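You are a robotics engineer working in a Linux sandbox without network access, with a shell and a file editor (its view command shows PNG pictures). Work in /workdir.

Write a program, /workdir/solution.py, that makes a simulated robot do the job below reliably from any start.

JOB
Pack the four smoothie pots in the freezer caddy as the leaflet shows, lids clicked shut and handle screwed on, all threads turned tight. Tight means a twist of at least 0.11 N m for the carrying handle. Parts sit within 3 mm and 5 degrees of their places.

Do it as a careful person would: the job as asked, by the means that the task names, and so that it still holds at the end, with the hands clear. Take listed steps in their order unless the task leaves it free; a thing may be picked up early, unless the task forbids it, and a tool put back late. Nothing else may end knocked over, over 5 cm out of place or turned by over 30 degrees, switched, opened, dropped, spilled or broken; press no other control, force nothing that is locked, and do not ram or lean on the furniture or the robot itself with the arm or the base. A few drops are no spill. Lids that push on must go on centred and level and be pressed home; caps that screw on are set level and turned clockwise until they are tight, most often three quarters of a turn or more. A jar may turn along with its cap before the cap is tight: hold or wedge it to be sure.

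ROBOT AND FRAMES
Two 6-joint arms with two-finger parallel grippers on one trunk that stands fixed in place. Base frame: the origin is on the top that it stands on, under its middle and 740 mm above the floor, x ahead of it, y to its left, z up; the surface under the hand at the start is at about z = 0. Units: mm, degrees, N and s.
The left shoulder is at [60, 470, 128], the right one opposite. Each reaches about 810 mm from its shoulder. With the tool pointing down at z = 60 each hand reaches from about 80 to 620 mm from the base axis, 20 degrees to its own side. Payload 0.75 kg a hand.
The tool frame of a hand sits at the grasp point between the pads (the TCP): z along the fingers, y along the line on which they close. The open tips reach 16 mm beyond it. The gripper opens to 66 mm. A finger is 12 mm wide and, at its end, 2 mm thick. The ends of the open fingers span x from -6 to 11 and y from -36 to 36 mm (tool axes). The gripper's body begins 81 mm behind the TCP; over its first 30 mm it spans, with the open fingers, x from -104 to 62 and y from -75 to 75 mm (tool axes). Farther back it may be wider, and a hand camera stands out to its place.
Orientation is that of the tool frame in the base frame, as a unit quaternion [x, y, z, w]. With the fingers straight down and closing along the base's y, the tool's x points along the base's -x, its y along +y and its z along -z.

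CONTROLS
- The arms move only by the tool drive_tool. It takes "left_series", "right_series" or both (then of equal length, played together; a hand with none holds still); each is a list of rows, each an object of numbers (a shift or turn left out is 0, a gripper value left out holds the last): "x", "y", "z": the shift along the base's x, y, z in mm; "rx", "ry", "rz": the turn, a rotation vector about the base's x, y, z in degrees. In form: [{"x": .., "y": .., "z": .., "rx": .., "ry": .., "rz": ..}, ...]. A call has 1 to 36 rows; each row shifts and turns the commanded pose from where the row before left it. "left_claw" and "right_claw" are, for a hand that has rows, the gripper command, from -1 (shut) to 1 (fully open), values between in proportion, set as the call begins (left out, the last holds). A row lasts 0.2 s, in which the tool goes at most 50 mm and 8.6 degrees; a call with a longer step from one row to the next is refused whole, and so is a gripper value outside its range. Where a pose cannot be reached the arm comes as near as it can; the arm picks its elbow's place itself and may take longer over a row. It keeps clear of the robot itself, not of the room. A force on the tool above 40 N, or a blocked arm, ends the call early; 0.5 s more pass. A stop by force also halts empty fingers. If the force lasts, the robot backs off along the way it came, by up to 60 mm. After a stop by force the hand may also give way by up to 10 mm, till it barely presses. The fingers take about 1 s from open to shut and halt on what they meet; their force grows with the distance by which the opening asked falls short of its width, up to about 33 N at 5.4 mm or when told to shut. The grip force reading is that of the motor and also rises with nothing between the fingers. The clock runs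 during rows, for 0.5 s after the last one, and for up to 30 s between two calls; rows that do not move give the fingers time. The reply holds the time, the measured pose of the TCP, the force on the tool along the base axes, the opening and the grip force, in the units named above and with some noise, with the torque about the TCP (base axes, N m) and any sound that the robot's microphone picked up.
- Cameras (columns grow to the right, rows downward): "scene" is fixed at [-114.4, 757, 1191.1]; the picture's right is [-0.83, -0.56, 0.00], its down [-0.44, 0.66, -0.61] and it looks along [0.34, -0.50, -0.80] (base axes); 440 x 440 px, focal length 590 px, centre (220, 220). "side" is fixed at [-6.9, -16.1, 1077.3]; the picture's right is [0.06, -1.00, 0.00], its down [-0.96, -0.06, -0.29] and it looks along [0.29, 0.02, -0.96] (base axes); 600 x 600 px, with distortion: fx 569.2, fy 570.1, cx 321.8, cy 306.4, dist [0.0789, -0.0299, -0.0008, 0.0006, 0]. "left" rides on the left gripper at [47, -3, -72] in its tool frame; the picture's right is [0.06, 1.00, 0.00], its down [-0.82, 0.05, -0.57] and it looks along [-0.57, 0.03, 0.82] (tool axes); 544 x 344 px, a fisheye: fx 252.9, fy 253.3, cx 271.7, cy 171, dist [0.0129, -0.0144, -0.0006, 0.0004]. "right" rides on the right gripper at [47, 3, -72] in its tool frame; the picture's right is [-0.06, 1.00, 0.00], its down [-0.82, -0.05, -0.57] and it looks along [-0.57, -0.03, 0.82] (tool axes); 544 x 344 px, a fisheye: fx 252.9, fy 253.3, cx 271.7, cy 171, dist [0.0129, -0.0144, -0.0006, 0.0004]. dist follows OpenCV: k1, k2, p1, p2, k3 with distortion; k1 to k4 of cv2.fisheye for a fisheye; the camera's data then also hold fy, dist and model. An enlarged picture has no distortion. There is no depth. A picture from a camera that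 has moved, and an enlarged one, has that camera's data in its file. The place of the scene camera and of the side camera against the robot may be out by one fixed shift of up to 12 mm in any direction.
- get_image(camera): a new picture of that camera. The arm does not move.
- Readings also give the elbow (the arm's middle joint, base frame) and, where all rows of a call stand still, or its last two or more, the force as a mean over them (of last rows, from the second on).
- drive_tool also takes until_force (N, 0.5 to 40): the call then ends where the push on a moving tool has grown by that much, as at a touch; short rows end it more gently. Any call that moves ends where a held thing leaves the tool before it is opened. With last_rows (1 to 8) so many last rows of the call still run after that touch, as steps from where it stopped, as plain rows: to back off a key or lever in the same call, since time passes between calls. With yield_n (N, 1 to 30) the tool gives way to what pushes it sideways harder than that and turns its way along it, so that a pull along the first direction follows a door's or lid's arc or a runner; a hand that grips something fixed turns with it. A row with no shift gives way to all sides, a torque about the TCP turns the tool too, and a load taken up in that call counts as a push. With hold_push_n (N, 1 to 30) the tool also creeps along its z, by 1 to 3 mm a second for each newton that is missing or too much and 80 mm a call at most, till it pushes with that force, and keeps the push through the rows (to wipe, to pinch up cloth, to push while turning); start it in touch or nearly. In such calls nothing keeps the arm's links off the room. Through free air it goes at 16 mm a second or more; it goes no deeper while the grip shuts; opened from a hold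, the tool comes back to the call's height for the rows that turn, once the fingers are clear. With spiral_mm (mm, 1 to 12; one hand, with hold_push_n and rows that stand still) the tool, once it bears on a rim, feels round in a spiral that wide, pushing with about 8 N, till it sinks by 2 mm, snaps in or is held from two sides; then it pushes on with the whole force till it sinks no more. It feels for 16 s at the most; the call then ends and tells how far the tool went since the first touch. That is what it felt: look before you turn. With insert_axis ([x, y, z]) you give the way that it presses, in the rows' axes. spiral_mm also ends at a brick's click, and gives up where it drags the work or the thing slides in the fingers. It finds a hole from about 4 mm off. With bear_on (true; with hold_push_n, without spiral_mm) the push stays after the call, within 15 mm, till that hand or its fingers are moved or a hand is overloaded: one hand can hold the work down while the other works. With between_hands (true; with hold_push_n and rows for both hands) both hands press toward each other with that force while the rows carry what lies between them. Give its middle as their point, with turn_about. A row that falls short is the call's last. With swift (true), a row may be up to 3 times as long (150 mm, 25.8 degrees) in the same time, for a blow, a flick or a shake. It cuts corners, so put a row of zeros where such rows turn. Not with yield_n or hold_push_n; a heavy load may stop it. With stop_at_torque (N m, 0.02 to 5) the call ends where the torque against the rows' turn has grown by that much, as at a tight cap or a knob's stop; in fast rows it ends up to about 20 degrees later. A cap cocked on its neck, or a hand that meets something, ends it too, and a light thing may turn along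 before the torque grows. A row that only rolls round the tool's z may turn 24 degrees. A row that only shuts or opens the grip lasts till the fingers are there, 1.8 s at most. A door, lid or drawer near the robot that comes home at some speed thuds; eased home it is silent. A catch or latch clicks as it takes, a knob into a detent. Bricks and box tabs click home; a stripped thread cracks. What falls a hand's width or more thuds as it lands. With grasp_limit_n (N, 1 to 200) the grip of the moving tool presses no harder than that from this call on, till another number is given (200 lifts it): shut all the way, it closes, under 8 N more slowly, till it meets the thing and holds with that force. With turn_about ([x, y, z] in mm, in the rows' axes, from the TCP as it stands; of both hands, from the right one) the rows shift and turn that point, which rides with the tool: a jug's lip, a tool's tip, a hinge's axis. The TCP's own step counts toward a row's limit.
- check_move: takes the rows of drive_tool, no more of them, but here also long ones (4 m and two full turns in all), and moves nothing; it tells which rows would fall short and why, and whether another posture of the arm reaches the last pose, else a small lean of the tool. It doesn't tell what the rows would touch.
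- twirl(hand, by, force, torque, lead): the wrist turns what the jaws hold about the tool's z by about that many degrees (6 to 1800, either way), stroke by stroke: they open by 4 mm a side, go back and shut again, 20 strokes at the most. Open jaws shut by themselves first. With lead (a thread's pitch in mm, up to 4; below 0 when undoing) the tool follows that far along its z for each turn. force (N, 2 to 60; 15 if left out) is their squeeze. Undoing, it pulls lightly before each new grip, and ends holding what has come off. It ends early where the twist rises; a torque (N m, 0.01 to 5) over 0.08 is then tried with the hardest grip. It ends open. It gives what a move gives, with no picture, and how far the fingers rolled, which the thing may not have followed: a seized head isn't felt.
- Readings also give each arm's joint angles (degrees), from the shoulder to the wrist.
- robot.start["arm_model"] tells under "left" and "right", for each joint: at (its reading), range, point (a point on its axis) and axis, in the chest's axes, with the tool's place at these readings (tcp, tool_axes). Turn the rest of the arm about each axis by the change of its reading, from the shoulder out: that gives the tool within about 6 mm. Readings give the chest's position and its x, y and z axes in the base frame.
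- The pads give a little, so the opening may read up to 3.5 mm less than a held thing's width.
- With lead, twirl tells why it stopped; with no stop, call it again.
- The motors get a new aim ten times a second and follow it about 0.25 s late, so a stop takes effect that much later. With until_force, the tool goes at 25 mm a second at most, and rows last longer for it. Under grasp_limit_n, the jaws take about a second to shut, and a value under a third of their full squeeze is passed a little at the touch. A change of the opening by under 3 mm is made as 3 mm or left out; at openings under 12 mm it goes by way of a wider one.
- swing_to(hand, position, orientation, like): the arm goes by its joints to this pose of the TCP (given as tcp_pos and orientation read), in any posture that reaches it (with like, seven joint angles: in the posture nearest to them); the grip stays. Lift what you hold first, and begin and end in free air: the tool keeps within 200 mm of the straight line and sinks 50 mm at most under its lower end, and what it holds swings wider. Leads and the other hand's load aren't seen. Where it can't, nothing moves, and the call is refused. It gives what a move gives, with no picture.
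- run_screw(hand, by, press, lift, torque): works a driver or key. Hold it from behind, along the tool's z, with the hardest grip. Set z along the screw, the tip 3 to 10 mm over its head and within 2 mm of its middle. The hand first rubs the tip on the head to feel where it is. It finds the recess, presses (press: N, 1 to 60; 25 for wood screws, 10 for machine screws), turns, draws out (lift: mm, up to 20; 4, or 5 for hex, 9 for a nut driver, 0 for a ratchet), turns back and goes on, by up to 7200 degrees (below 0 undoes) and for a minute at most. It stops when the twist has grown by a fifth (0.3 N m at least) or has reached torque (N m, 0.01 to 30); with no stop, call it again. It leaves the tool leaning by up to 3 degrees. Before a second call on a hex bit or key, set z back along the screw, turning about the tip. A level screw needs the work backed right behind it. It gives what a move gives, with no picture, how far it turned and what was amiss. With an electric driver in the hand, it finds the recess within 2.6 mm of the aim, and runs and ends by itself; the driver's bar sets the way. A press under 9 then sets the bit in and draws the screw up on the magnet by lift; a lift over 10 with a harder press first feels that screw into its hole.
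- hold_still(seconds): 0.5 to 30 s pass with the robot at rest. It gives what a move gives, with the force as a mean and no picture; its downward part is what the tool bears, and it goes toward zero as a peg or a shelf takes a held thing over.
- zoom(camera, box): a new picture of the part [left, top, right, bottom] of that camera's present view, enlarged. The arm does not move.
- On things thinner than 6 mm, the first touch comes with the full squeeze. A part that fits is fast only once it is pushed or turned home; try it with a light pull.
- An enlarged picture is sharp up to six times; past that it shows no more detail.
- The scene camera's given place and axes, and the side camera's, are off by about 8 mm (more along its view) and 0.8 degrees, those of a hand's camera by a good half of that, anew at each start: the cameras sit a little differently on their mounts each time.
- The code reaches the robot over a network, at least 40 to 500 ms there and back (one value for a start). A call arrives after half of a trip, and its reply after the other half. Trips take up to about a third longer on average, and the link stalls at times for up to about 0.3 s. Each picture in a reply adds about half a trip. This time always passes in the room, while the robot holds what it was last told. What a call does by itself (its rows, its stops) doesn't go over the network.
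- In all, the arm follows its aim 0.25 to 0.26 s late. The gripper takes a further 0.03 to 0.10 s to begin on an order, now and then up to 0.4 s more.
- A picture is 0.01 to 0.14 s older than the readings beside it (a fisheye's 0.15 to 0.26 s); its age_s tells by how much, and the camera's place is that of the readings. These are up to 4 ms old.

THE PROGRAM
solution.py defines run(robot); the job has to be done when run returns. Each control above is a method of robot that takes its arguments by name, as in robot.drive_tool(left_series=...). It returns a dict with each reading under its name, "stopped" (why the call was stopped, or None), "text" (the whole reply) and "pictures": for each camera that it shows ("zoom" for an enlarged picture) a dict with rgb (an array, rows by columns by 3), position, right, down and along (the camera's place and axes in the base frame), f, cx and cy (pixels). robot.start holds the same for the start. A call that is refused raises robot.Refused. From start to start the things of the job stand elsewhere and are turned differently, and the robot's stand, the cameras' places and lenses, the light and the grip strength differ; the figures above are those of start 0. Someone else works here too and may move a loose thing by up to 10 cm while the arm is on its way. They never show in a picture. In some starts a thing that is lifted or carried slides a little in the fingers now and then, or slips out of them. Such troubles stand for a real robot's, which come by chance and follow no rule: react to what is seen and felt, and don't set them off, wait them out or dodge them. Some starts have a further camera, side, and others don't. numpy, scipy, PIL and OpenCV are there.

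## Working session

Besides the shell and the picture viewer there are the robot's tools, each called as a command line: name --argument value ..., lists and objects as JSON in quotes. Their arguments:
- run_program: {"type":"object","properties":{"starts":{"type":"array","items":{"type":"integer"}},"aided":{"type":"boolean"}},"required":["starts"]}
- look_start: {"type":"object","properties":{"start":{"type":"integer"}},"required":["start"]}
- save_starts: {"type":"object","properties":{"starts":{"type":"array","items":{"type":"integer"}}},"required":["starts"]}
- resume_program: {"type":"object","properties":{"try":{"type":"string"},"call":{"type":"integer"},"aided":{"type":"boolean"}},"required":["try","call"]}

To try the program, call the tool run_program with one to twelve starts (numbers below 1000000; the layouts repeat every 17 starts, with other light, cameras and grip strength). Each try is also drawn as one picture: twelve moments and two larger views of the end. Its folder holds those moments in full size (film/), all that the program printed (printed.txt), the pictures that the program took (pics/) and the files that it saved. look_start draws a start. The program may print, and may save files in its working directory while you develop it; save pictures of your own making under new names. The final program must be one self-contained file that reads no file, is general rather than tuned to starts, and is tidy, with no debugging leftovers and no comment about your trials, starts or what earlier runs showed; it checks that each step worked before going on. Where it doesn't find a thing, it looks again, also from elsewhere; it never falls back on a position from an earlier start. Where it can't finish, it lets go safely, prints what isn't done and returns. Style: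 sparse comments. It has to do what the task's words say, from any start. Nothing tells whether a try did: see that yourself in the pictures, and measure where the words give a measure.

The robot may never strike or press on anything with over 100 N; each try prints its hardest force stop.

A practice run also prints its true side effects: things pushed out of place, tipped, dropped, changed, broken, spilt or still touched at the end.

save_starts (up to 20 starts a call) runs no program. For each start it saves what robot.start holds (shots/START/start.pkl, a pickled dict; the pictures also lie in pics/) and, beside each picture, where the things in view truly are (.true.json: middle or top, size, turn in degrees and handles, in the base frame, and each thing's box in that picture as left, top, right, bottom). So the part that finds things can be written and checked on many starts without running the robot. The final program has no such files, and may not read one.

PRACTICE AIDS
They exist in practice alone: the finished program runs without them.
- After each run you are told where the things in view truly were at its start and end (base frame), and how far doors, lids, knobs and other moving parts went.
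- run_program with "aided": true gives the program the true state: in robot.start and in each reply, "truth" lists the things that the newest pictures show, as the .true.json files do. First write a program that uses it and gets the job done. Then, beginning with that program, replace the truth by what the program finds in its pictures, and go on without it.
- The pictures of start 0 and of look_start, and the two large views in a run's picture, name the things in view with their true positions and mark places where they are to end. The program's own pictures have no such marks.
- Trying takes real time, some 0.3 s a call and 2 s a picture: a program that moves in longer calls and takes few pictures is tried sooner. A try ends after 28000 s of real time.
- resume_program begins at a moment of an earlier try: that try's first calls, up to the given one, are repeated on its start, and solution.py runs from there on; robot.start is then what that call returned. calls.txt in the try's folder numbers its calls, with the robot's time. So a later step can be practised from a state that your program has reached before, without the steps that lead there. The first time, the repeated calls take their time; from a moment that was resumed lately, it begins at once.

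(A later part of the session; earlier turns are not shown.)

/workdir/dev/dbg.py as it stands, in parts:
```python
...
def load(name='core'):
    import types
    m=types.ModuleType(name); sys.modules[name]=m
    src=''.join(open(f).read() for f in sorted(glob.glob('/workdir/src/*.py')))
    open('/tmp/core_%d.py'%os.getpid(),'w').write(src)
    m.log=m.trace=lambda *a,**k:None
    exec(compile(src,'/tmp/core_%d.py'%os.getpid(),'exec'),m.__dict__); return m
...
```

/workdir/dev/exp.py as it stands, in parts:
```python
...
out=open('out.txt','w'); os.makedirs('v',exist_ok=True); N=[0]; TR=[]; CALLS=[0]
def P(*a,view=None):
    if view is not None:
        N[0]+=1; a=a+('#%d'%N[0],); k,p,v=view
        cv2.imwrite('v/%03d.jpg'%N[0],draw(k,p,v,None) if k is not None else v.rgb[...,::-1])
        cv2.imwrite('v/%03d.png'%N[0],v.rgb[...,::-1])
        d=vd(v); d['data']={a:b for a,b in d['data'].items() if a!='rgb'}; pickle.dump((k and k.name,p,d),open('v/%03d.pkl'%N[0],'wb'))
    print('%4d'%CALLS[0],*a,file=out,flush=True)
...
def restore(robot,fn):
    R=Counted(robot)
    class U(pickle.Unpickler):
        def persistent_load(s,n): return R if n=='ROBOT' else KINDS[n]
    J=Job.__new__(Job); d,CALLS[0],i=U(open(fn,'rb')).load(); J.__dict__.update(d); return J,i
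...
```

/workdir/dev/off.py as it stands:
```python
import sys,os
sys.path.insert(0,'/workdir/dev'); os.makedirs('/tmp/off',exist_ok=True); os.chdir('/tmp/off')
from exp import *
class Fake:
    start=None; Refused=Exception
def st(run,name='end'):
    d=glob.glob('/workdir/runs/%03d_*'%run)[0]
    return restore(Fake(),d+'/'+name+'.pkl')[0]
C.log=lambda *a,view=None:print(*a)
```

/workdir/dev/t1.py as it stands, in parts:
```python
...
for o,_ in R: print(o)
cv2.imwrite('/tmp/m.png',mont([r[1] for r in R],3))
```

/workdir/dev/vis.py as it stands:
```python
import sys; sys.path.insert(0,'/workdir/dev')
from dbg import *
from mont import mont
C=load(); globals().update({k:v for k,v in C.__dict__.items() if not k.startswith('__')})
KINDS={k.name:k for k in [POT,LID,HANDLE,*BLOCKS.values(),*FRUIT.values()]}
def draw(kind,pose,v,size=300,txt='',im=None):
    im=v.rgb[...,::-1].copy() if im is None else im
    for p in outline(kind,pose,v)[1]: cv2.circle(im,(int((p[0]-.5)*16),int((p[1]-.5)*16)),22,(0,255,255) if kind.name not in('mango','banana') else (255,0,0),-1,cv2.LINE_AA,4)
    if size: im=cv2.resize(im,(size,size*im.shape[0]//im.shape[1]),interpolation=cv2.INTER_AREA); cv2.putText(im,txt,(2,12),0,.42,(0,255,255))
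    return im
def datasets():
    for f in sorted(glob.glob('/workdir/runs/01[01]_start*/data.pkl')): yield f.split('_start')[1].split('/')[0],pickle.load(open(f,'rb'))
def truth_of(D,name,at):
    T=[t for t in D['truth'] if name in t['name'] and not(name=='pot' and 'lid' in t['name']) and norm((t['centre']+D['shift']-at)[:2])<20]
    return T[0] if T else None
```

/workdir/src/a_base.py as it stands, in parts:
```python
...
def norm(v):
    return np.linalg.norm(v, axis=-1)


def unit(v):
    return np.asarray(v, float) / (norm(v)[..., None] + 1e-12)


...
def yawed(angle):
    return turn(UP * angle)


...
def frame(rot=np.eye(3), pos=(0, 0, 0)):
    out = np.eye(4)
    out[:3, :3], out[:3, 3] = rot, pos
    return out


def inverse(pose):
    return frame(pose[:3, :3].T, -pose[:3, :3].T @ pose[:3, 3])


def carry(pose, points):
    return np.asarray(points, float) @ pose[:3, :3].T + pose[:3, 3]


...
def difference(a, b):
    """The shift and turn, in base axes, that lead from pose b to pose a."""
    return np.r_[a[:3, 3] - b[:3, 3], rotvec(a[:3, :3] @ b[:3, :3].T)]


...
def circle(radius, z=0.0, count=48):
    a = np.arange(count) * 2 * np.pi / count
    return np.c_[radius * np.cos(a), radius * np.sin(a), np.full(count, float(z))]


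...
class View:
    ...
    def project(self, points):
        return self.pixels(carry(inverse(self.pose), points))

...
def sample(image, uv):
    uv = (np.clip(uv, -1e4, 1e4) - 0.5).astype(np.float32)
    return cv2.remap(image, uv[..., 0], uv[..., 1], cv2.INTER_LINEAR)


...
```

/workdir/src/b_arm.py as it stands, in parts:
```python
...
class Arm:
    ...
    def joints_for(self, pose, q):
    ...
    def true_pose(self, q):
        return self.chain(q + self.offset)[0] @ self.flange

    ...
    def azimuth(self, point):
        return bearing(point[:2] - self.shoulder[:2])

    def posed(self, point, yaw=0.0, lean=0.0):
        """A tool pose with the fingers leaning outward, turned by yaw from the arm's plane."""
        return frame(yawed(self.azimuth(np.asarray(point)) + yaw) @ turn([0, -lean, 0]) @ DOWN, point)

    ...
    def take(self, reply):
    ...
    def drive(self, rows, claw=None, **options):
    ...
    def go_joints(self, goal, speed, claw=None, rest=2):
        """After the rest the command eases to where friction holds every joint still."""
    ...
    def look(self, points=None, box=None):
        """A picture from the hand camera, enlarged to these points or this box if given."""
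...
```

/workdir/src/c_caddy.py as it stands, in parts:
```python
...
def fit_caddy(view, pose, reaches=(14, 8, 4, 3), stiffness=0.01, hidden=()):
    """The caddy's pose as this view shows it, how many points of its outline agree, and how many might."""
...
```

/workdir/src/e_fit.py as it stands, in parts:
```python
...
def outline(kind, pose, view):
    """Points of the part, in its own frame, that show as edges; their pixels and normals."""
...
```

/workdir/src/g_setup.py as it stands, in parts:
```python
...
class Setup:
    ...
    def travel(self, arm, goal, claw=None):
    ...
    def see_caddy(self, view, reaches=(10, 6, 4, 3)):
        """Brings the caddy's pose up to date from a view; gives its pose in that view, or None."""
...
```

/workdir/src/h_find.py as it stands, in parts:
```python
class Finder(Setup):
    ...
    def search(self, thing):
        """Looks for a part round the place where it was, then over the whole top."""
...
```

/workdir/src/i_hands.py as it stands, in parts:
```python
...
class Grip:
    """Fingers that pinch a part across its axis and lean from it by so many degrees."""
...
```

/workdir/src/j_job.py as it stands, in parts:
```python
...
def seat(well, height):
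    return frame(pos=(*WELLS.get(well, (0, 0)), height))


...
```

```bash
cd /workdir; cat >> dev/off.py <<'E'
def getv(run,n):
    d=glob.glob('/workdir/runs/%03d_*'%run)[0]
    k,p,v=pickle.load(open(d+'/v/%03d.pkl'%n,'rb')); v['data']['rgb']=cv2.imread(d+'/v/%03d.png'%n)[...,::-1].copy()
    return k and KINDS[k],p,dv(C,v)
def lines(run): return open(glob.glob('/workdir/runs/%03d_*'%run)[0]+'/out.txt').read().split('\n')
def show(run,ns,cols=4,scale=.5,out='/tmp/m.png'):
    d=glob.glob('/workdir/runs/%03d_*'%run)[0]
    ims=[]
    for n in ns:
        im=cv2.imread(d+'/v/%03d.jpg'%n); s=int(640*scale); im=cv2.resize(im,(s,s*im.shape[0]//im.shape[1]),interpolation=cv2.INTER_AREA)
        c=np.zeros((s,s,3),np.uint8); c[:im.shape[0]]=im[:s]; cv2.putText(c,str(n),(2,14),0,.5,(0,255,255)); ims.append(c)
    ims+=[ims[0]*0]*(-len(ims)%cols)
    cv2.imwrite(out,np.vstack([np.hstack(ims[i:i+cols]) for i in range(0,len(ims),cols)]))
E
cat > /tmp/a.py <<'E'
import sys,re; sys.path.insert(0,'/workdir/dev')
from off import *
J=st(19); cad=st(19,'s01').room.caddy
prev=None
for l in lines(19):
    if 'STEP' in l: print(l)
    m=re.search(r'in hand.*#(\d+)',l)
    if not m or not 34<int(m[1])<98: continue
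    k,p,v=getv(19,int(m[1]))
    arm=min(J.arms,key=lambda a:norm((a.true_pose(v.q)-v.tool)[:3,3]))
    c,n,_=fit_caddy(v,cad,(10,6,4,3),0.01,[carry(p,k.cloud)])
    tool=cad@inverse(c)@v.tool
    d=difference(tool,v.tool); R=yawed(arm.azimuth(tool[:3,3]))
    print(m[1],arm.side[0],n,'d(rad,tan,z | rot)',d[:3]@R,d[3:]@R,'dq',arm.joints_for(tool@inverse(arm.flange),v.q+arm.offset)-arm.offset-v.q,'q',v.q, 'age',v.data.get('age_s'))
E
python3 /tmp/a.py
```

```text
   0 === STEP 0 calibrating the arms t=0
  31 === STEP 1 finding the parts t=36
  86 === STEP 2 pot in the green well t=155
 117 === STEP 3 pot in the orange well t=202
 147 === STEP 4 pot in the pink well t=249
 179 === STEP 5 pot in the purple well t=299
 210 === STEP 6 spinach block in its pot t=348
37 r 153 d(rad,tan,z | rot) [ 0.24  0.7  -0.33] [-0.21 -0.04 -0.02] dq [ 0.16  0.03  0.01 -0.21 -0.08  0.2 ] q [60.93 32.02 63.8  -1.18 86.1   3.61] age 0.243
38 r 151 d(rad,tan,z | rot) [ 0.38  0.43 -0.29] [-0.24 -0.09 -0.03] dq [ 0.14  0.02  0.02 -0.24 -0.13  0.21] q [60.84 32.27 65.61 -0.72 84.31  3.48] age 0.243
39 r 150 d(rad,tan,z | rot) [ 0.55  0.6  -0.11] [-0.17 -0.1  -0.03] dq [ 0.14  0.05 -0.06 -0.17 -0.09  0.19] q [60.73 32.52 65.66 -0.75 84.04  3.4 ] age 0.233
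40 r 154 d(rad,tan,z | rot) [-0.42  0.35 -0.15] [-0.23  0.17 -0.04] dq [ 0.13  0.04 -0.04 -0.23  0.16  0.21] q [60.75 33.16 66.72 -0.56 82.53  3.13] age 0.233
 243 === STEP 7 carrot block in its pot t=352
45 r 213 d(rad,tan,z | rot) [-0.5   0.02 -0.3 ] [0.04 0.1  0.04] dq [-0.01 -0.02  0.09  0.04  0.03 -0.06] q [69.53 21.31 80.88 -0.98 79.5   3.44] age 0.242
46 r 208 d(rad,tan,z | rot) [-0.08  0.29 -0.11] [ 0.07 -0.01  0.02] dq [ 0.   -0.02  0.05  0.08 -0.04 -0.03] q [69.5  22.1  82.21 -1.15 77.77  3.47] age 0.242
47 r 213 d(rad,tan,z | rot) [ 0.07  0.02 -0.28] [ 0.1  -0.    0.04] dq [-0.04  0.02  0.02  0.1  -0.05 -0.1 ] q [69.53 22.29 82.21 -1.19 77.64  3.52] age 0.222
48 r 198 d(rad,tan,z | rot) [-0.04 -0.03 -0.19] [ 0.09 -0.02  0.03] dq [-0.04 -0.01  0.06  0.09 -0.07 -0.09] q [69.37 22.99 83.75 -0.9  75.51  3.3 ] age 0.242
 273 === STEP 8 raspberry block in its pot t=352
53 r 146 d(rad,tan,z | rot) [-0.56  0.7  -0.15] [-0.11 -0.29 -0.02] dq [ 0.12 -0.37  0.72 -0.15 -0.64  0.15] q [66.67 34.46 60.53 -0.98 70.57  3.49] age 0.238
54 r 137 d(rad,tan,z | rot) [ 0.05  0.88 -0.02] [-0.16 -0.5  -0.04] dq [ 0.16 -0.39  0.76 -0.23 -0.88  0.23] q [66.37 35.94 60.51 -0.83 69.99  3.18] age 0.238
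55 r 132 d(rad,tan,z | rot) [-1.48  0.71 -0.33] [-0.19  0.01 -0.03] dq [ 0.15 -0.34  0.66 -0.25 -0.3   0.22] q [66.37 36.44 60.3  -0.97 69.95  3.19] age 0.228
56 r 119 d(rad,tan,z | rot) [-0.4   1.05  0.04] [-0.05 -0.39 -0.02] dq [ 0.13 -0.41  0.78 -0.09 -0.77  0.17] q [66.25 37.26 60.62 -0.73 69.05  3.03] age 0.214
 303 === STEP 9 blueberry block in its pot t=352
61 r 162 d(rad,tan,z | rot) [-0.28  0.49 -0.06] [-0.15 -0.1   0.04] dq [ 0.11 -0.18  0.34 -0.15 -0.25  0.07] q [74.36 38.86 51.38 -1.19 91.29  3.44] age 0.221
62 r 150 d(rad,tan,z | rot) [-0.36  0.58 -0.09] [-0.06  0.06  0.06] dq [ 0.08 -0.04  0.09 -0.06  0.01  0.03] q [74.24 39.66 52.5  -0.79 89.92  3.7 ] age 0.231
63 r 152 d(rad,tan,z | rot) [-0.13  0.31 -0.2 ] [-0.05  0.07  0.05] dq [ 0.05  0.03 -0.02 -0.05  0.06  0.01] q [74.22 39.52 53.02 -0.78 89.83  3.62] age 0.233
64 r 138 d(rad,tan,z | rot) [-0.3   0.14 -0.01] [-0.08  0.05  0.05] dq [ 0.04 -0.04  0.07 -0.08  0.02 -0.  ] q [74.2  39.62 55.   -0.79 87.8   3.62] age 0.233
 343 === STEP 10 banana in its pot t=352
69 r 156 d(rad,tan,z | rot) [ 0.1   0.52 -0.27] [-0.18 -0.06 -0.04] dq [ 0.13 -0.02  0.09 -0.18 -0.13  0.18] q [60.92 31.95 62.71 -1.11 86.95  3.65] age 0.239
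70 r 156 d(rad,tan,z | rot) [ 0.08  0.53 -0.15] [-0.24 -0.1  -0.02] dq [ 0.15 -0.06  0.12 -0.24 -0.17  0.2 ] q [60.83 32.43 64.49 -0.73 84.88  3.07] age 0.229
71 r 148 d(rad,tan,z | rot) [ 0.15  0.49 -0.05] [-0.22 -0.1  -0.  ] dq [ 0.14 -0.05  0.09 -0.22 -0.15  0.17] q [60.79 32.58 64.71 -0.81 84.55  3.09] age 0.215
72 r 120 d(rad,tan,z | rot) [ 0.22  0.52 -0.03] [-0.22 -0.06 -0.  ] dq [ 0.15  0.    0.   -0.22 -0.07  0.19] q [60.79 33.56 67.13 -0.75 81.55  3.09] age 0.214
 377 === STEP 11 mango in its pot t=352
77 r 193 d(rad,tan,z | rot) [-0.15  0.49 -0.13] [-0.12 -0.15  0.06] dq [ 0.11 -0.13  0.22 -0.12 -0.24  0.08] q [ 69.47  21.09  80.85  -1.04  80.1  -27.25] age 0.228
78 r 169 d(rad,tan,z | rot) [ 0.39 -0.12 -0.1 ] [ 0.02 -0.16  0.05] dq [-0.02 -0.03  0.06  0.02 -0.19 -0.08] q [ 69.53  21.85  82.1   -1.21  78.35 -27.17] age 0.238
79 r 173 d(rad,tan,z | rot) [-0.27 -0.2  -0.09] [-0.    0.13  0.04] dq [-0.02  0.04 -0.05 -0.    0.14 -0.07] q [ 69.54  22.14  82.18  -1.05  78.07 -27.39] age 0.214
80 r 149 d(rad,tan,z | rot) [ 0.28 -0.15 -0.01] [0.16 0.2  0.06] dq [-0.09  0.18 -0.29  0.17  0.31 -0.2 ] q [ 69.51  23.2   85.18  -1.25  73.64 -27.31] age 0.214
 408 === STEP 12 strawberry in its pot t=352
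85 r 157 d(rad,tan,z | rot) [-0.37  0.76 -0.61] [-0.16 -0.28 -0.01] dq [ 0.14 -0.46  0.97 -0.18 -0.8   0.15] q [66.59 43.13 45.11 -1.19 85.29  3.73] age 0.217
86 r 136 d(rad,tan,z | rot) [ 0.82  0.72 -0.  ] [-0.07 -0.48 -0.02] dq [ 0.11 -0.15  0.36 -0.12 -0.7   0.15] q [66.53 32.66 68.23 -0.77 61.51  3.29] age 0.223
87 r 134 d(rad,tan,z | rot) [-0.01  0.87 -0.11] [-0.12 -0.2  -0.02] dq [ 0.15 -0.13  0.29 -0.2  -0.35  0.22] q [66.35 32.59 68.26 -0.72 61.5   3.34] age 0.216
88 r 118 d(rad,tan,z | rot) [ 0.13  0.78 -0.07] [-0.18 -0.47 -0.08] dq [ 0.17 -0.28  0.6  -0.29 -0.8   0.32] q [66.36 33.52 69.51 -0.75 59.63  2.98] age 0.219
 443 === STEP 13 kiwi in its pot t=352
93 r 164 d(rad,tan,z | rot) [-0.47  0.51 -0.14] [-0.08 -0.01  0.05] dq [ 0.09 -0.15  0.29 -0.08 -0.16  0.04] q [74.39 39.04 51.78 -1.1  90.96  3.61] age 0.225
94 r 150 d(rad,tan,z | rot) [-0.09  0.54 -0.02] [ 0.03 -0.06  0.04] dq [ 0.05 -0.08  0.15  0.03 -0.13  0.01] q [74.3  39.05 54.04 -0.99 88.87  3.55] age 0.215
95 r 150 d(rad,tan,z | rot) [-0.33  0.49 -0.  ] [-0.01  0.06  0.04] dq [ 0.06 -0.03  0.06 -0.01  0.03  0.02] q [74.29 39.52 53.86 -0.97 88.84  3.54] age 0.235
96 r 130 d(rad,tan,z | rot) [-0.82  0.58 -1.14] [0.06 0.17 0.04] dq [ 0.04 -0.03  0.27  0.06 -0.07 -0.  ] q [74.29 40.22 55.24 -1.08 87.31  3.52] age 0.221
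 478 === STEP 14 lid on the green pot t=352
 511 === STEP 15 lid on the orange pot t=802
 542 === STEP 16 lid on the pink pot t=856
 578 === STEP 17 lid on the purple pot t=916
 609 === STEP 18 handle screwed on t=968
```

```bash
cd /workdir; cat > solution.py <<'E'
import sys
sys.path.insert(0,'/workdir/dev')
from exp import *
def run(robot):
    J,_=restore(robot,'/workdir/runs/019_start0/s06.pkl'); arm=J.arms[1]; cad=J.room.caddy
    w=carry(cad,[*WELLS['pink'],DECK])
    def obs(tag):
        v=arm.look(box=[112,0,432,320]); c,n,_=fit_caddy(v,cad,(6,4,3),0.3)
        e=(carry(c,[*WELLS['pink'],DECK])-w)@yawed(arm.azimuth(w))
        P(tag,n,'e',e[:2],'q',arm.q,'aim-q',(arm.aim-arm.q),'vq-q',(v.q-arm.q)[3:5])
    for lean in (16,0):
        J.travel(arm,arm.posed(w+UP*85-unit((w-arm.shoulder)*[1,1,0])*(0 if lean else 30),0,lean),OPEN)
        obs('start %d'%lean)
        for j,steps in ((4,[.4,.4,.4,0,0,-.4,-.4,-.4,-.4,0,.4,.4]),(1,[.4,.4,-.4,-.4,-.4,.4]),(3,[.4,.4,.4,-.4,-.4,-.4,-.4]),(0,[.2,.2,.2,-.2,-.2,-.2]),(2,[.4,.4,-.4,-.4])):
            for s in steps:
                if s: arm.go_joints(arm.q+np.eye(6)[j]*s,8)
                else: arm.drive([STILL]*5)
                obs('j%d %+.1f'%(j,s))
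E

```

```text
(no output)
```

resume_program --try "019_start0" --call 210

```text
start 0: the program ran to its end; ended at 475 s after 145 calls; force stops 0; side effects: none; picture: runs/020_start0/film.png
truly, at the start (base frame, mm): freezer caddy middle [251.0, 6.0, 24.0], turned -170.0 degrees; freezer pot middle [467.0, 333.0, 39.0], turned 172.0 degrees; frozen spinach block middle [237.0, -195.0, 19.0], turned -163.0 degrees; banana chunk middle [346.0, -229.0, 20.0], turned -16.0 degrees; freezer pot middle [440.0, 180.0, 39.0], turned -90.0 degrees; frozen carrot block middle [298.0, -317.0, 19.0], turned 88.0 degrees; mango cube middle [133.0, -161.0, 11.0], turned 3.0 degrees; freezer pot middle [350.0, 270.0, 39.0], turned -90.0 degrees; frozen raspberry block middle [467.0, -186.0, 19.0], turned -164.0 degrees; hulled strawberry middle [420.0, -296.0, 22.0], turned 130.0 degrees; freezer pot middle [350.0, 197.0, 39.0], turned 68.0 degrees; frozen blueberry block middle [437.0, -370.0, 16.0], turned -41.0 degrees; kiwi chunk middle [369.0, -340.0, 17.0], turned -179.0 degrees; pot lid middle [342.0, 385.0, 14.0], turned 6.0 degrees; pot lid middle [209.0, 365.0, 13.0], turned 175.0 degrees; pot lid middle [199.0, 265.0, 11.0], turned 100.0 degrees
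truly, at the end (base frame, mm): freezer caddy middle [251.0, 6.0, 24.0], turned -170.0 degrees; freezer pot middle [201.0, 42.0, 45.0], turned 158.0 degrees; frozen spinach block middle [237.0, -195.0, 19.0], turned -163.0 degrees; banana chunk middle [346.0, -229.0, 20.0], turned -16.0 degrees; freezer pot middle [216.0, -45.0, 45.0], turned -64.0 degrees; frozen carrot block middle [298.0, -317.0, 19.0], turned 88.0 degrees; mango cube middle [133.0, -161.0, 11.0], turned 3.0 degrees; freezer pot middle [288.0, 57.0, 45.0], turned -112.0 degrees; frozen raspberry block middle [467.0, -186.0, 19.0], turned -164.0 degrees; hulled strawberry middle [420.0, -296.0, 22.0], turned 130.0 degrees; freezer pot middle [302.0, -31.0, 45.0], turned 67.0 degrees; frozen blueberry block middle [437.0, -370.0, 16.0], turned -41.0 degrees; kiwi chunk middle [369.0, -340.0, 17.0], turned -179.0 degrees; pot lid middle [342.0, 385.0, 14.0], turned 6.0 degrees; pot lid middle [209.0, 365.0, 13.0], turned 175.0 degrees; pot lid middle [199.0, 265.0, 11.0], turned 100.0 degrees
```

```bash
cd /workdir; cut -c5-150 runs/020_start0/out.txt | sed 's/  */ /g; s/vq-q.*//'
```

```text
 start 16 174 e [-0.25 -0.5 ] q [66.54 36.03 58.81 -1.19 71. 3.5 ] aim-q [ 0.04 -1.3 -0.94 0.08 0.16 -0.02] 
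 j4 +0.4 178 e [-0.14 -0.65] q [66.58 35.99 58.88 -1.31 71.49 3.5 ] aim-q [ 0.04 -1.25 -0.72 0.12 -0.03 -0.01] 
 j4 +0.4 180 e [-0.26 -0.55] q [66.59 36. 58.89 -1.3 71.9 3.5 ] aim-q [ 0.07 -1.3 -0.66 -0. 0.05 -0.01] 
 j4 +0.4 180 e [-0.12 -0.5 ] q [66.58 35.98 58.88 -1.11 72.09 3.5 ] aim-q [ 0.08 -1.27 -0.64 -0.2 0.26 -0.01] 
 j4 +0.0 182 e [-0.13 -0.48] q [66.58 35.97 58.88 -1.11 72.1 3.5 ] aim-q [ 0.08 -1.26 -0.64 -0.2 0.25 -0.01] 
 j4 +0.0 182 e [-0.11 -0.55] q [66.54 35.97 58.89 -1.09 72.1 3.5 ] aim-q [ 0.12 -1.26 -0.64 -0.22 0.25 -0.01] 
 j4 -0.4 177 e [-0.05 -0.74] q [66.55 35.96 58.89 -1.08 71.7 3.5 ] aim-q [ 0.07 -1.28 -0.65 -0. 0.08 -0.01] 
 j4 -0.4 174 e [-0.46 -0.55] q [66.55 35.97 58.79 -1.02 71.4 3.5 ] aim-q [ 0.08 -1.3 -0.55 -0.07 -0.02 -0.01] 
 j4 -0.4 171 e [-0.22 -0.58] q [66.58 35.93 58.82 -1.01 71. 3.5 ] aim-q [ 0.05 -1.24 -0.68 -0.01 0.06 -0.01] 
 j4 -0.4 169 e [ 0.02 -0.72] q [66.56 35.92 58.81 -0.91 70.6 3.5 ] aim-q [ 0.1 -1.29 -0.64 -0.09 0.06 -0.01] 
 j4 +0.0 169 e [-0.01 -0.7 ] q [66.55 35.92 58.82 -0.92 70.61 3.5 ] aim-q [ 0.1 -1.28 -0.65 -0.09 0.06 -0.01] 
 j4 +0.4 174 e [ 0.08 -0.49] q [66.58 35.89 58.78 -1.01 71.39 3.5 ] aim-q [ 0.06 -1.26 -0.61 0.09 -0.32 -0.01] 
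 j4 +0.4 177 e [-0.25 -0.49] q [66.57 35.92 58.72 -0.81 71.71 3.5 ] aim-q [ 0.08 -1.32 -0.59 -0.2 0.08 -0.01] 
 j1 +0.4 181 e [-0.08 -0.43] q [66.58 36.18 58.68 -0.91 71.99 3.5 ] aim-q [ 0.07 -1.15 -0.6 0.1 -0.26 -0.01] 
 j1 +0.4 176 e [ 0.01 -0.83] q [66.6 36.91 58.62 -1. 72.02 3.5 ] aim-q [ 0.06 -1.6 -0.6 0.09 -0.01 -0.01] 
 j1 -0.4 178 e [ 0.02 -0.48] q [66.59 36.51 58.61 -1. 72. 3.5 ] aim-q [ 0.09 -1.32 -0.63 0. 0.03 -0.01] 
 j1 -0.4 178 e [ 0.02 -0.37] q [66.59 36.06 58.59 -1. 71.81 3.5 ] aim-q [ 0.07 -1.27 -0.63 -0. 0.21 -0.01] 
 j1 -0.4 177 e [-0.16 -0.57] q [66.59 35.66 58.58 -1. 72. 3.5 ] aim-q [ 0.08 -1.31 -0.63 0. -0.17 -0.01] 
 j1 +0.4 178 e [ 0.11 -0.34] q [66.6 35.94 58.62 -0.9 71.8 3.5 ] aim-q [ 0.07 -1.19 -0.69 -0.1 0.22 -0.01] 
 j3 +0.4 176 e [-0.09 -0.58] q [66.6 35.9 58.7 -0.6 71.7 3.5] aim-q [ 0.07 -1.25 -0.73 0.1 0.11 -0.01] 
 j3 +0.4 176 e [-0.22 -0.58] q [66.59 35.92 58.71 -0.2 71.6 3.5 ] aim-q [ 0.09 -1.31 -0.66 0.02 0.12 -0.01] 
 j3 +0.4 177 e [-0.14 -0.5 ] q [66.59 35.89 58.79 0.1 71.4 3.5 ] aim-q [ 0.07 -1.27 -0.73 0.12 0.22 -0.01] 
 j3 -0.4 176 e [-0.18 -0.37] q [66.61 35.89 58.78 -0.5 71.38 3.5 ] aim-q [ 0.06 -1.29 -0.63 0.23 0.03 -0.01] 
 j3 -0.4 175 e [0.23 0.04] q [66.61 35.89 58.79 -0.8 71.29 3.6 ] aim-q [ 0.07 -1.29 -0.66 -0.04 0.1 -0.11] 
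 j3 -0.4 173 e [-0.31 -0.59] q [66.62 35.84 58.82 -1.09 71.2 3.6 ] aim-q [ 0.07 -1.24 -0.68 -0.06 0.11 -0.01] 
 j3 -0.4 176 e [-0.11 0.17] q [66.63 35.82 58.81 -1.39 71.2 3.6 ] aim-q [ 0.07 -1.27 -0.64 -0.07 0.02 -0.01] 
 j0 +0.2 176 e [ 0.08 -0.52] q [66.88 35.8 58.8 -1.31 71.3 3.4 ] aim-q [ 0.03 -1.27 -0.64 -0.07 -0.08 0.19] 
 j0 +0.2 174 e [-0.06 -0.64] q [67.1 35.82 58.71 -1.3 71.4 3.2 ] aim-q [ 0.05 -1.31 -0.56 0.01 -0.09 0.19] 
 j0 +0.2 172 e [-0.22 -0.53] q [67.27 35.79 58.69 -1.31 71.49 3. ] aim-q [ 0.1 -1.26 -0.63 0.03 -0.08 0.19] 
 j0 -0.2 174 e [-0.19 -0.53] q [67. 35.81 58.6 -1.3 71.59 2.7 ] aim-q [ 0.14 -1.31 -0.55 0. -0.08 0.29] 
 j0 -0.2 173 e [-0.15 -0.48] q [66.72 35.82 58.53 -1.29 71.61 2.4 ] aim-q [ 0.15 -1.31 -0.58 0. -0. 0.29] 
 j0 -0.2 173 e [-0.03 -0.54] q [66.48 35.79 58.52 -1.21 71.62 2.1 ] aim-q [ 0.14 -1.26 -0.64 -0.07 0.01 0.29] 
 j2 +0.4 180 e [-0.1 -0.64] q [66.5 35.78 59.09 -1.3 71.7 2.1 ] aim-q [ 0.08 -1.27 -0.82 0.11 -0.06 -0.01] 
 j2 +0.4 181 e [-0.05 -0.58] q [66.48 35.77 59.59 -1.31 71.7 2.1 ] aim-q [ 0.12 -1.28 -0.77 0.02 0.02 -0.01] 
 j2 -0.4 182 e [-0.26 -0.67] q [66.49 35.81 59.03 -1.4 71.82 2.1 ] aim-q [ 0.09 -1.33 -0.53 0.11 -0.1 -0.01] 
 j2 -0.4 175 e [-0.1 -0.55] q [66.49 35.81 58.7 -1.4 71.7 2.1 ] aim-q [ 0.1 -1.29 -0.74 0.01 0.14 -0.01] 
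 start 0 276 e [-0.11 -0.25] q [66.53 43.09 44.18 -0.99 94.19 3.5 ] aim-q [ 0.07 -1.19 -0.78 -0.14 0.14 0.04] 
 j4 +0.4 282 e [-0.25 -0.31] q [66.52 43.09 44.19 -0.79 94.5 3.5 ] aim-q [ 0.1 -1.33 -0.7 -0.21 0.18 -0. ] 
 j4 +0.4 286 e [-0.91 -0.26] q [66.51 43.08 44.3 -0.6 94.91 3.5 ] aim-q [ 0.12 -1.33 -0.8 -0.2 0.1 -0. ] 
 j4 +0.4 293 e [ 0.08 -0.16] q [66.49 43.02 44.32 -0.4 95.21 3.5 ] aim-q [ 0.12 -1.28 -0.72 -0.2 0.21 -0. ] 
 j4 +0.0 290 e [ 0.02 -0.14] q [66.49 43.01 44.32 -0.41 95.21 3.5 ] aim-q [ 0.13 -1.27 -0.71 -0.2 0.21 -0. ] 
 j4 +0.0 289 e [ 0.09 -0.16] q [66.48 43.01 44.3 -0.41 95.29 3.5 ] aim-q [ 0.13 -1.27 -0.7 -0.2 0.13 -0. ] 
 j4 -0.4 289 e [-0.21 -0.17] q [66.48 43.01 44.31 -0.31 94.8 3.5 ] aim-q [ 0.11 -1.33 -0.7 -0.11 0.21 -0. ] 
 j4 -0.4 280 e [ 0.08 -0.39] q [66.51 43. 44.31 -0.3 94.22 3.5 ] aim-q [ 0.07 -1.32 -0.7 -0.02 0.32 -0. ] 
 j4 -0.4 273 e [-0.04 -0.44] q [66.48 42.99 44.49 -0.21 93.5 3.5 ] aim-q [ 0.13 -1.32 -0.87 -0.1 0.48 -0. ] 
 j4 -0.4 270 e [-0.25 -0.26] q [66.5 42.99 44.51 -0.1 93.02 3.5 ] aim-q [ 0.09 -1.34 -0.71 -0.12 0.29 -0. ] 
 j4 +0.0 269 e [-0.2 -0.23] q [66.49 42.94 44.62 -0.1 93. 3.5 ] aim-q [ 0.09 -1.29 -0.82 -0.11 0.31 -0. ] 
 j4 +0.4 271 e [-0.38 -0.44] q [66.49 42.93 44.63 0.1 93.32 3.5 ] aim-q [ 0.11 -1.32 -0.7 -0.21 0.31 -0. ] 
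 j4 +0.4 271 e [-0.21 -0.4 ] q [66.49 42.92 44.72 0.2 93.41 3.5 ] aim-q [ 0.1 -1.32 -0.78 -0.11 0.55 -0. ] 
 j1 +0.4 269 e [-0.18 0.25] q [66.49 43.71 44.6 0.2 93.8 3.6 ] aim-q [ 0.1 -1.73 -0.58 -0.01 -0.1 -0.1 ] 
 j1 +0.4 268 e [ 0.16 -0.38] q [66.47 44.33 43.93 0.29 94.61 3.6 ] aim-q [ 0.12 -1.63 -0.02 -0.1 -0.52 -0. ] 
 j1 -0.4 276 e [-0.14 -0.2 ] q [66.5 43.81 43.82 0.3 94.72 3.6 ] aim-q [ 0.08 -1.32 -0.59 -0.02 0.19 -0. ] 
 j1 -0.4 293 e [-0.09 -0.27] q [66.48 43.2 43.81 0.39 94.81 3.6 ] aim-q [ 0.11 -1.2 -0.68 -0.11 0.2 -0. ] 
 j1 -0.4 291 e [-0.31 -0.23] q [66.47 42.61 43.91 0.39 94.71 3.6 ] aim-q [ 0.12 -1.19 -0.8 -0. 0.39 -0. ] 
 j1 +0.4 289 e [-0.73 -0.27] q [66.5 42.67 44.5 0.5 94.61 3.6 ] aim-q [ 0.07 -1.01 -1.28 -0.12 0.38 -0. ] 
 j3 +0.4 291 e [ 0.06 -0.04] q [66.49 42.61 44.51 1.09 94.6 3.6 ] aim-q [ 0.11 -1.23 -0.7 -0.2 0.31 -0. ] 
 j3 +0.4 293 e [-0. -0.2] q [66.5 42.64 44.4 1.7 94.88 3.6 ] aim-q [ 0.09 -1.32 -0.59 -0.25 0.01 -0. ] 
 j3 +0.4 297 e [-0.3 -0.32] q [66.49 42.61 44.41 2.2 94.9 3.6 ] aim-q [ 0.11 -1.27 -0.7 -0.17 0.27 -0. ] 
 j3 -0.4 291 e [-0.08 -0.29] q [66.49 42.62 44.49 1.7 94.88 3.6 ] aim-q [ 0.1 -1.3 -0.78 0.01 0.32 -0. ] 
 j3 -0.4 291 e [-0.1 -0.46] q [66.48 42.62 44.42 1.39 95.11 3.6 ] aim-q [ 0.11 -1.29 -0.62 -0.17 0.06 -0. ] 
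 j3 -0.4 300 e [ 0.01 -0.29] q [66.48 42.62 44.34 1.09 95.43 3.6 ] aim-q [ 0.1 -1.29 -0.61 -0.19 -0.03 -0. ] 
 j3 -0.4 304 e [ 0.03 -0.36] q [66.48 42.57 44.49 0.49 95.3 3.6 ] aim-q [ 0.1 -1.25 -0.85 0.1 0.42 -0. ] 
 j0 +0.2 300 e [-0.07 -0.2 ] q [66.67 42.58 44.49 0.49 95.29 3.5 ] aim-q [ 0.11 -1.3 -0.69 -0.07 0.3 0.1 ] 
 j0 +0.2 294 e [-0.03 -0.2 ] q [66.84 42.58 44.51 0.48 95.32 3.4 ] aim-q [ 0.13 -1.29 -0.72 -0.06 0.27 0.1 ] 
 j0 +0.2 296 e [-0.01 -0.26] q [67.01 42.55 44.72 0.5 95.29 3.3 ] aim-q [ 0.15 -1.25 -0.91 -0.1 0.32 0.1 ] 
 j0 -0.2 299 e [-0.4 -0.21] q [66.75 42.51 44.9 0.48 95.2 3.1 ] aim-q [ 0.17 -1.25 -0.88 -0.05 0.39 0.2 ] 
 j0 -0.2 293 e [-0.27 -0.19] q [66.57 42.51 45.11 0.49 95.11 3. ] aim-q [ 0.1 -1.29 -0.9 -0.08 0.39 0.1 ] 
 j0 -0.2 298 e [-0.2 -0.43] q [66.39 42.49 45.19 0.4 95.1 2.7 ] aim-q [ 0.1 -1.27 -0.78 0.02 0.31 0.3 ] 
 j2 +0.4 298 e [-0.27 -0.4 ] q [66.36 42.48 46.12 0.39 95.13 2.7 ] aim-q [ 0.15 -1.28 -1.22 -0.06 0.26 -0. ] 
 j2 +0.4 291 e [ 0.19 -0.12] q [66.4 42.41 46.41 0.3 95.5 2.7 ] aim-q [ 0.08 -1.22 -0.67 0.01 -0.07 -0. ] 
 j2 -0.4 299 e [ 0.23 -0.46] q [66.39 42.42 46.21 0.2 95.4 2.7 ] aim-q [ 0.12 -1.29 -0.97 0.03 0.4 -0. ] 
 j2 -0.4 302 e [-0.2 -0.17] q [66.41 42.41 45.7 0.2 95.49 2.7 ] aim-q [ 0.1 -1.28 -0.68 -0.08 0.21 -0. ] 
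```

```bash
cd /workdir; cat > /tmp/a.py <<'E'
import sys,re; sys.path.insert(0,'/workdir/dev')
from off import *
show(19,[84,85,88,89,56,57,129,131],4,.6)
E
python3 /tmp/a.py
```

```text
(no output)
```

View /tmp/m.png

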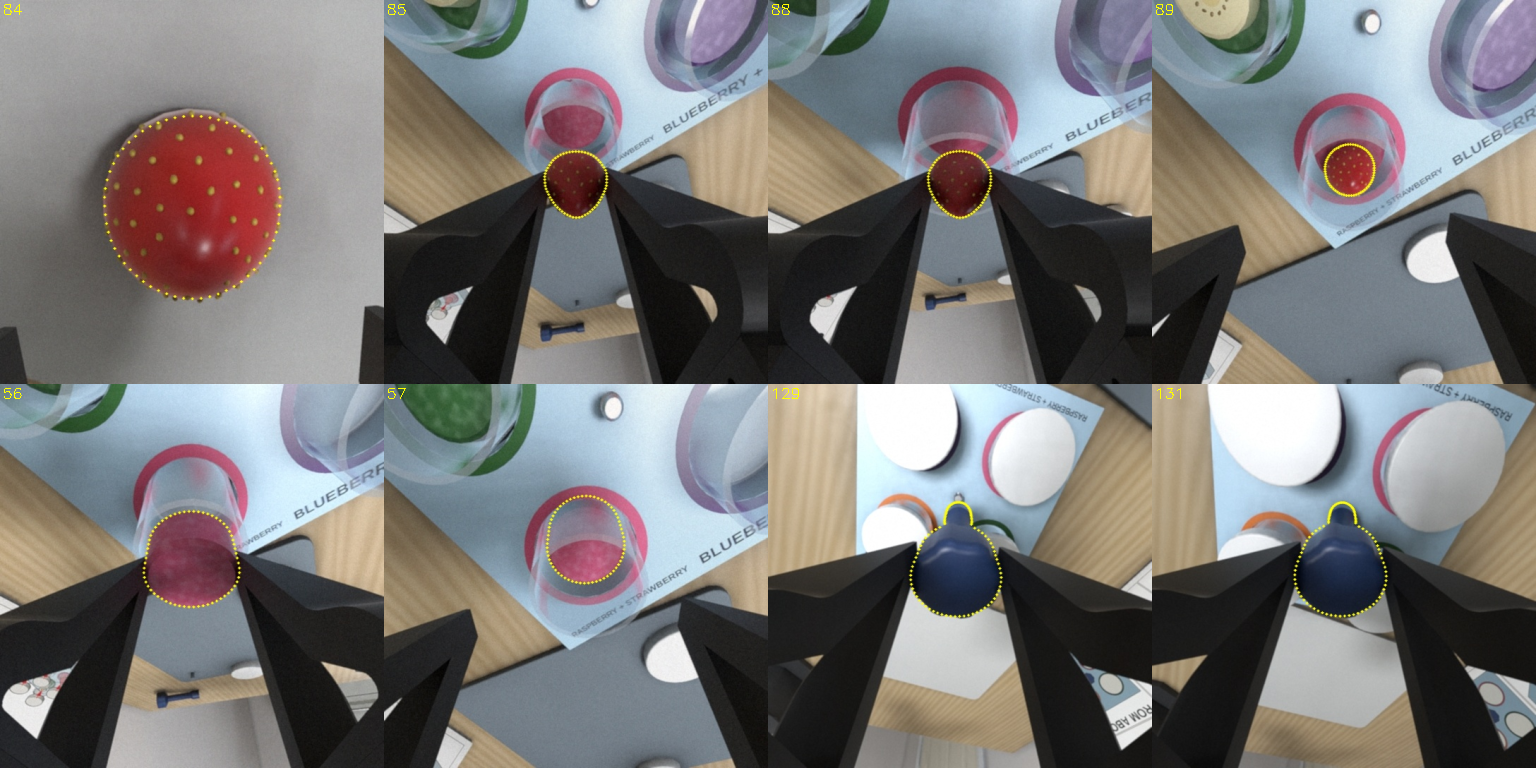

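```bash
cd /workdir; cat > /tmp/a.py <<'E'
import sys,re; sys.path.insert(0,'/workdir/dev')
from off import *
J=st(19); arm=J.arms[1]
k,p,v=getv(19,85); print(v.rgb.shape, v.data['f'])
held=inverse(v.tool)@p
g=Grip(arm,k,8); print(g.held, held)
nom=frame(g.held[:3,:3],held[:3,3]-[-1.18,-0.14,3.15])
ims=[]
for name,h in (('nom',nom),('slid',held)):
    for refit in (0,1):
        pose=v.tool@h
        if refit: pose,s=fit(k,[v],pose,(1.5,.3,1.5,.7,1.5,1),v.tool[:3,:3]); print(name,s,difference(inverse(v.tool)@pose,nom))
        c=v.project(pose[:3,3]).astype(int); S=5
        im=np.clip((v.rgb[c[1]-75:c[1]+75,c[0]-75:c[0]+75,::-1]/255.)**.6*255,0,255).astype(np.uint8); im=cv2.resize(im,None,fx=S,fy=S,interpolation=cv2.INTER_CUBIC)
        for q in outline(k,pose,v)[1]:
            cv2.circle(im,tuple(((q-c+75)*S).astype(int)),2,(0,255,255) if sample(v.free,q[None,None])[0,0]>.99 else (255,0,0),-1)
        if refit: ims.append(im)
cv2.imwrite('/tmp/m.png',np.hstack(ims))
E
python3 /tmp/a.py
```

```text
(544, 544, 3) 299.8
[[-0.99  0.   -0.14 -0.77]
 [ 0.    1.    0.    0.  ]
 [ 0.14  0.   -0.99  7.55]
 [ 0.    0.    0.    1.  ]] [[-0.94  0.   -0.34 -1.33]
 [ 0.    1.   -0.   -0.14]
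 [ 0.34 -0.   -0.94 11.47]
 [ 0.    0.    0.    1.  ]]
nom 0.4434746803314487 [ 0.19 -0.05  0.38  0.02  0.21 -0.01]
slid 0.5312714546546217 [-1.18 -0.22  3.12  0.   11.81  0.  ]
```

View /tmp/m.png

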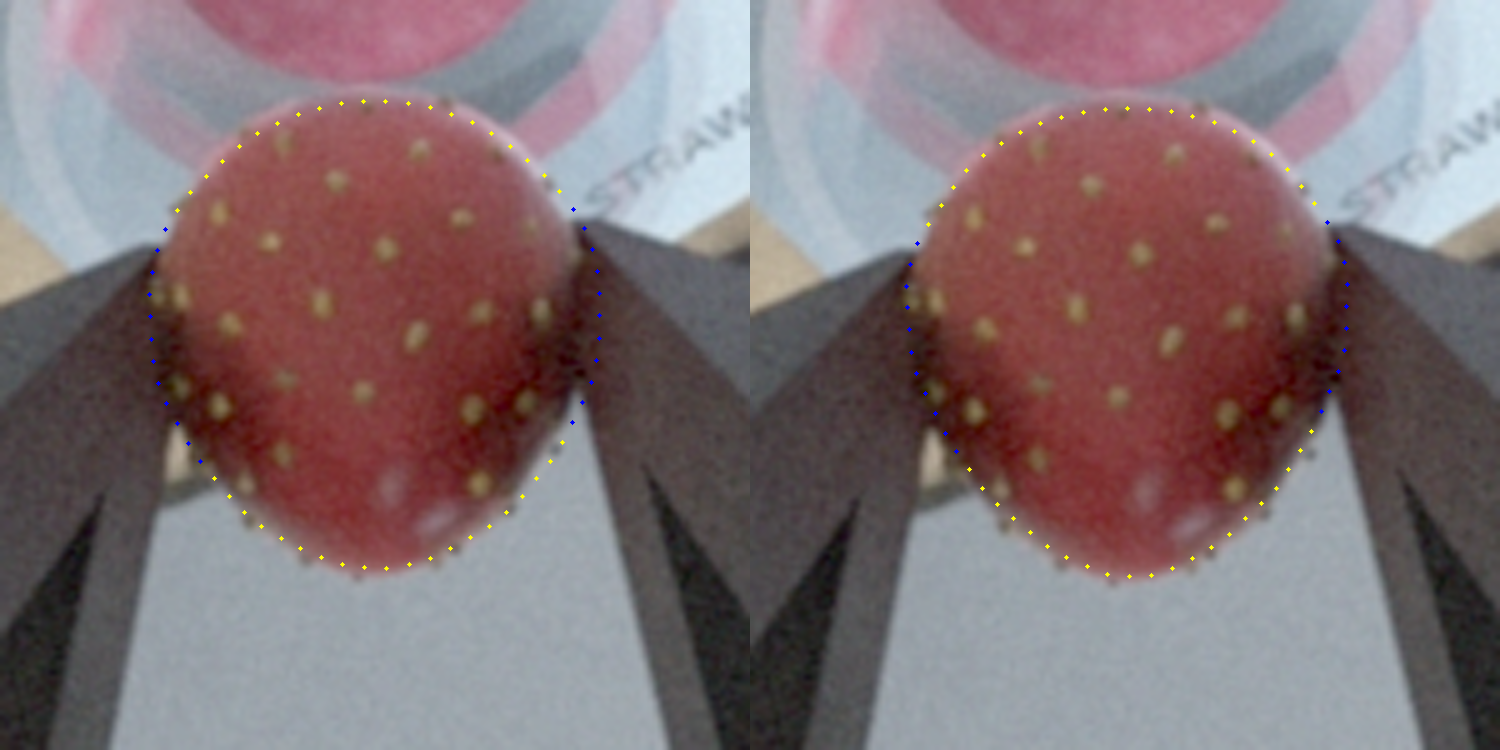

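```bash
cd /workdir; cat > solution.py <<'E'
import sys
sys.path.insert(0,'/workdir/dev')
from exp import *
def run(robot):
    J,_=restore(robot,'/workdir/runs/019_start0/end.pkl'); arm=J.arms[0]; cad=J.room.caddy; h=arm.load
    for i in range(3):
        p0=arm.pose
        r=arm.take(J.robot.twirl(hand='left',by=360,force=15,torque=0.16,lead=2)); arm.aim=None
        P(r['text'],difference(arm.pose,p0),{k:v for k,v in r.items() if k not in('text','pictures') and not k.startswith('right')})
        v=arm.look(box=[112,0,432,320]); c=J.see_caddy(v)
        pose,s=fit(HANDLE,[v],c@seat('stud',87),(.3,.3,3,.3,.3,1)); P('handle',s,(inverse(c)@pose)[:3,3],view=(HANDLE,pose,v))
        if 'twist' in r['text'] or r['stopped']: break
    J.robot.get_image(camera='scene')
E

```

```text
(no output)
```

resume_program --try "019_start0" --call 663 --aided true

```text
start 0: the program ran to its end; ended at 1120 s after 3 calls; force stops 0; side effects: pots handle is still touched; picture: runs/021_start0/film.png
truly, at the start (base frame, mm): freezer caddy middle [251.0, 6.0, 24.0], turned -170.0 degrees; freezer pot middle [467.0, 333.0, 39.0], turned 172.0 degrees; frozen spinach block middle [237.0, -195.0, 19.0], turned -163.0 degrees; banana chunk middle [346.0, -229.0, 20.0], turned -16.0 degrees; freezer pot middle [440.0, 180.0, 39.0], turned -90.0 degrees; frozen carrot block middle [298.0, -317.0, 19.0], turned 88.0 degrees; mango cube middle [133.0, -161.0, 11.0], turned 3.0 degrees; freezer pot middle [350.0, 270.0, 39.0], turned -90.0 degrees; frozen raspberry block middle [467.0, -186.0, 19.0], turned -164.0 degrees; hulled strawberry middle [420.0, -296.0, 22.0], turned 130.0 degrees; freezer pot middle [350.0, 197.0, 39.0], turned 68.0 degrees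; frozen blueberry block middle [437.0, -370.0, 16.0], turned -41.0 degrees; kiwi chunk middle [369.0, -340.0, 17.0], turned -179.0 degrees; pot lid middle [342.0, 385.0, 14.0], turned 6.0 degrees; pot lid middle [209.0, 365.0, 13.0], turned 175.0 degrees; pot lid middle [199.0, 265.0, 11.0], turned 100.0 degrees
truly, at the end (base frame, mm): freezer caddy middle [251.0, 6.0, 24.0], turned -170.0 degrees; freezer pot middle [200.0, 43.0, 45.0], turned 158.0 degrees; frozen spinach block middle [301.0, -29.0, 29.0], turned -158.0 degrees; banana chunk middle [300.0, -30.0, 52.0], turned 4.0 degrees; freezer pot middle [215.0, -44.0, 45.0], turned -64.0 degrees; frozen carrot block middle [213.0, -45.0, 29.0], turned 125.0 degrees; mango cube middle [213.0, -45.0, 51.0], turned 10.0 degrees; freezer pot middle [286.0, 57.0, 45.0], turned -112.0 degrees; frozen raspberry block middle [285.0, 54.0, 29.0], turned -113.0 degrees; hulled strawberry middle [288.0, 61.0, 54.0], turned 175.0 degrees; freezer pot middle [302.0, -29.0, 45.0], turned 67.0 degrees; frozen blueberry block middle [200.0, 42.0, 29.0], turned 43.0 degrees; kiwi chunk middle [200.0, 41.0, 49.0], turned -129.0 degrees; pot lid middle [200.0, 43.0, 75.0], turned -9.0 degrees; pot lid middle [286.0, 57.0, 75.0], turned 163.0 degrees; pot lid middle [215.0, -44.0, 75.0], turned 63.0 degrees
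```

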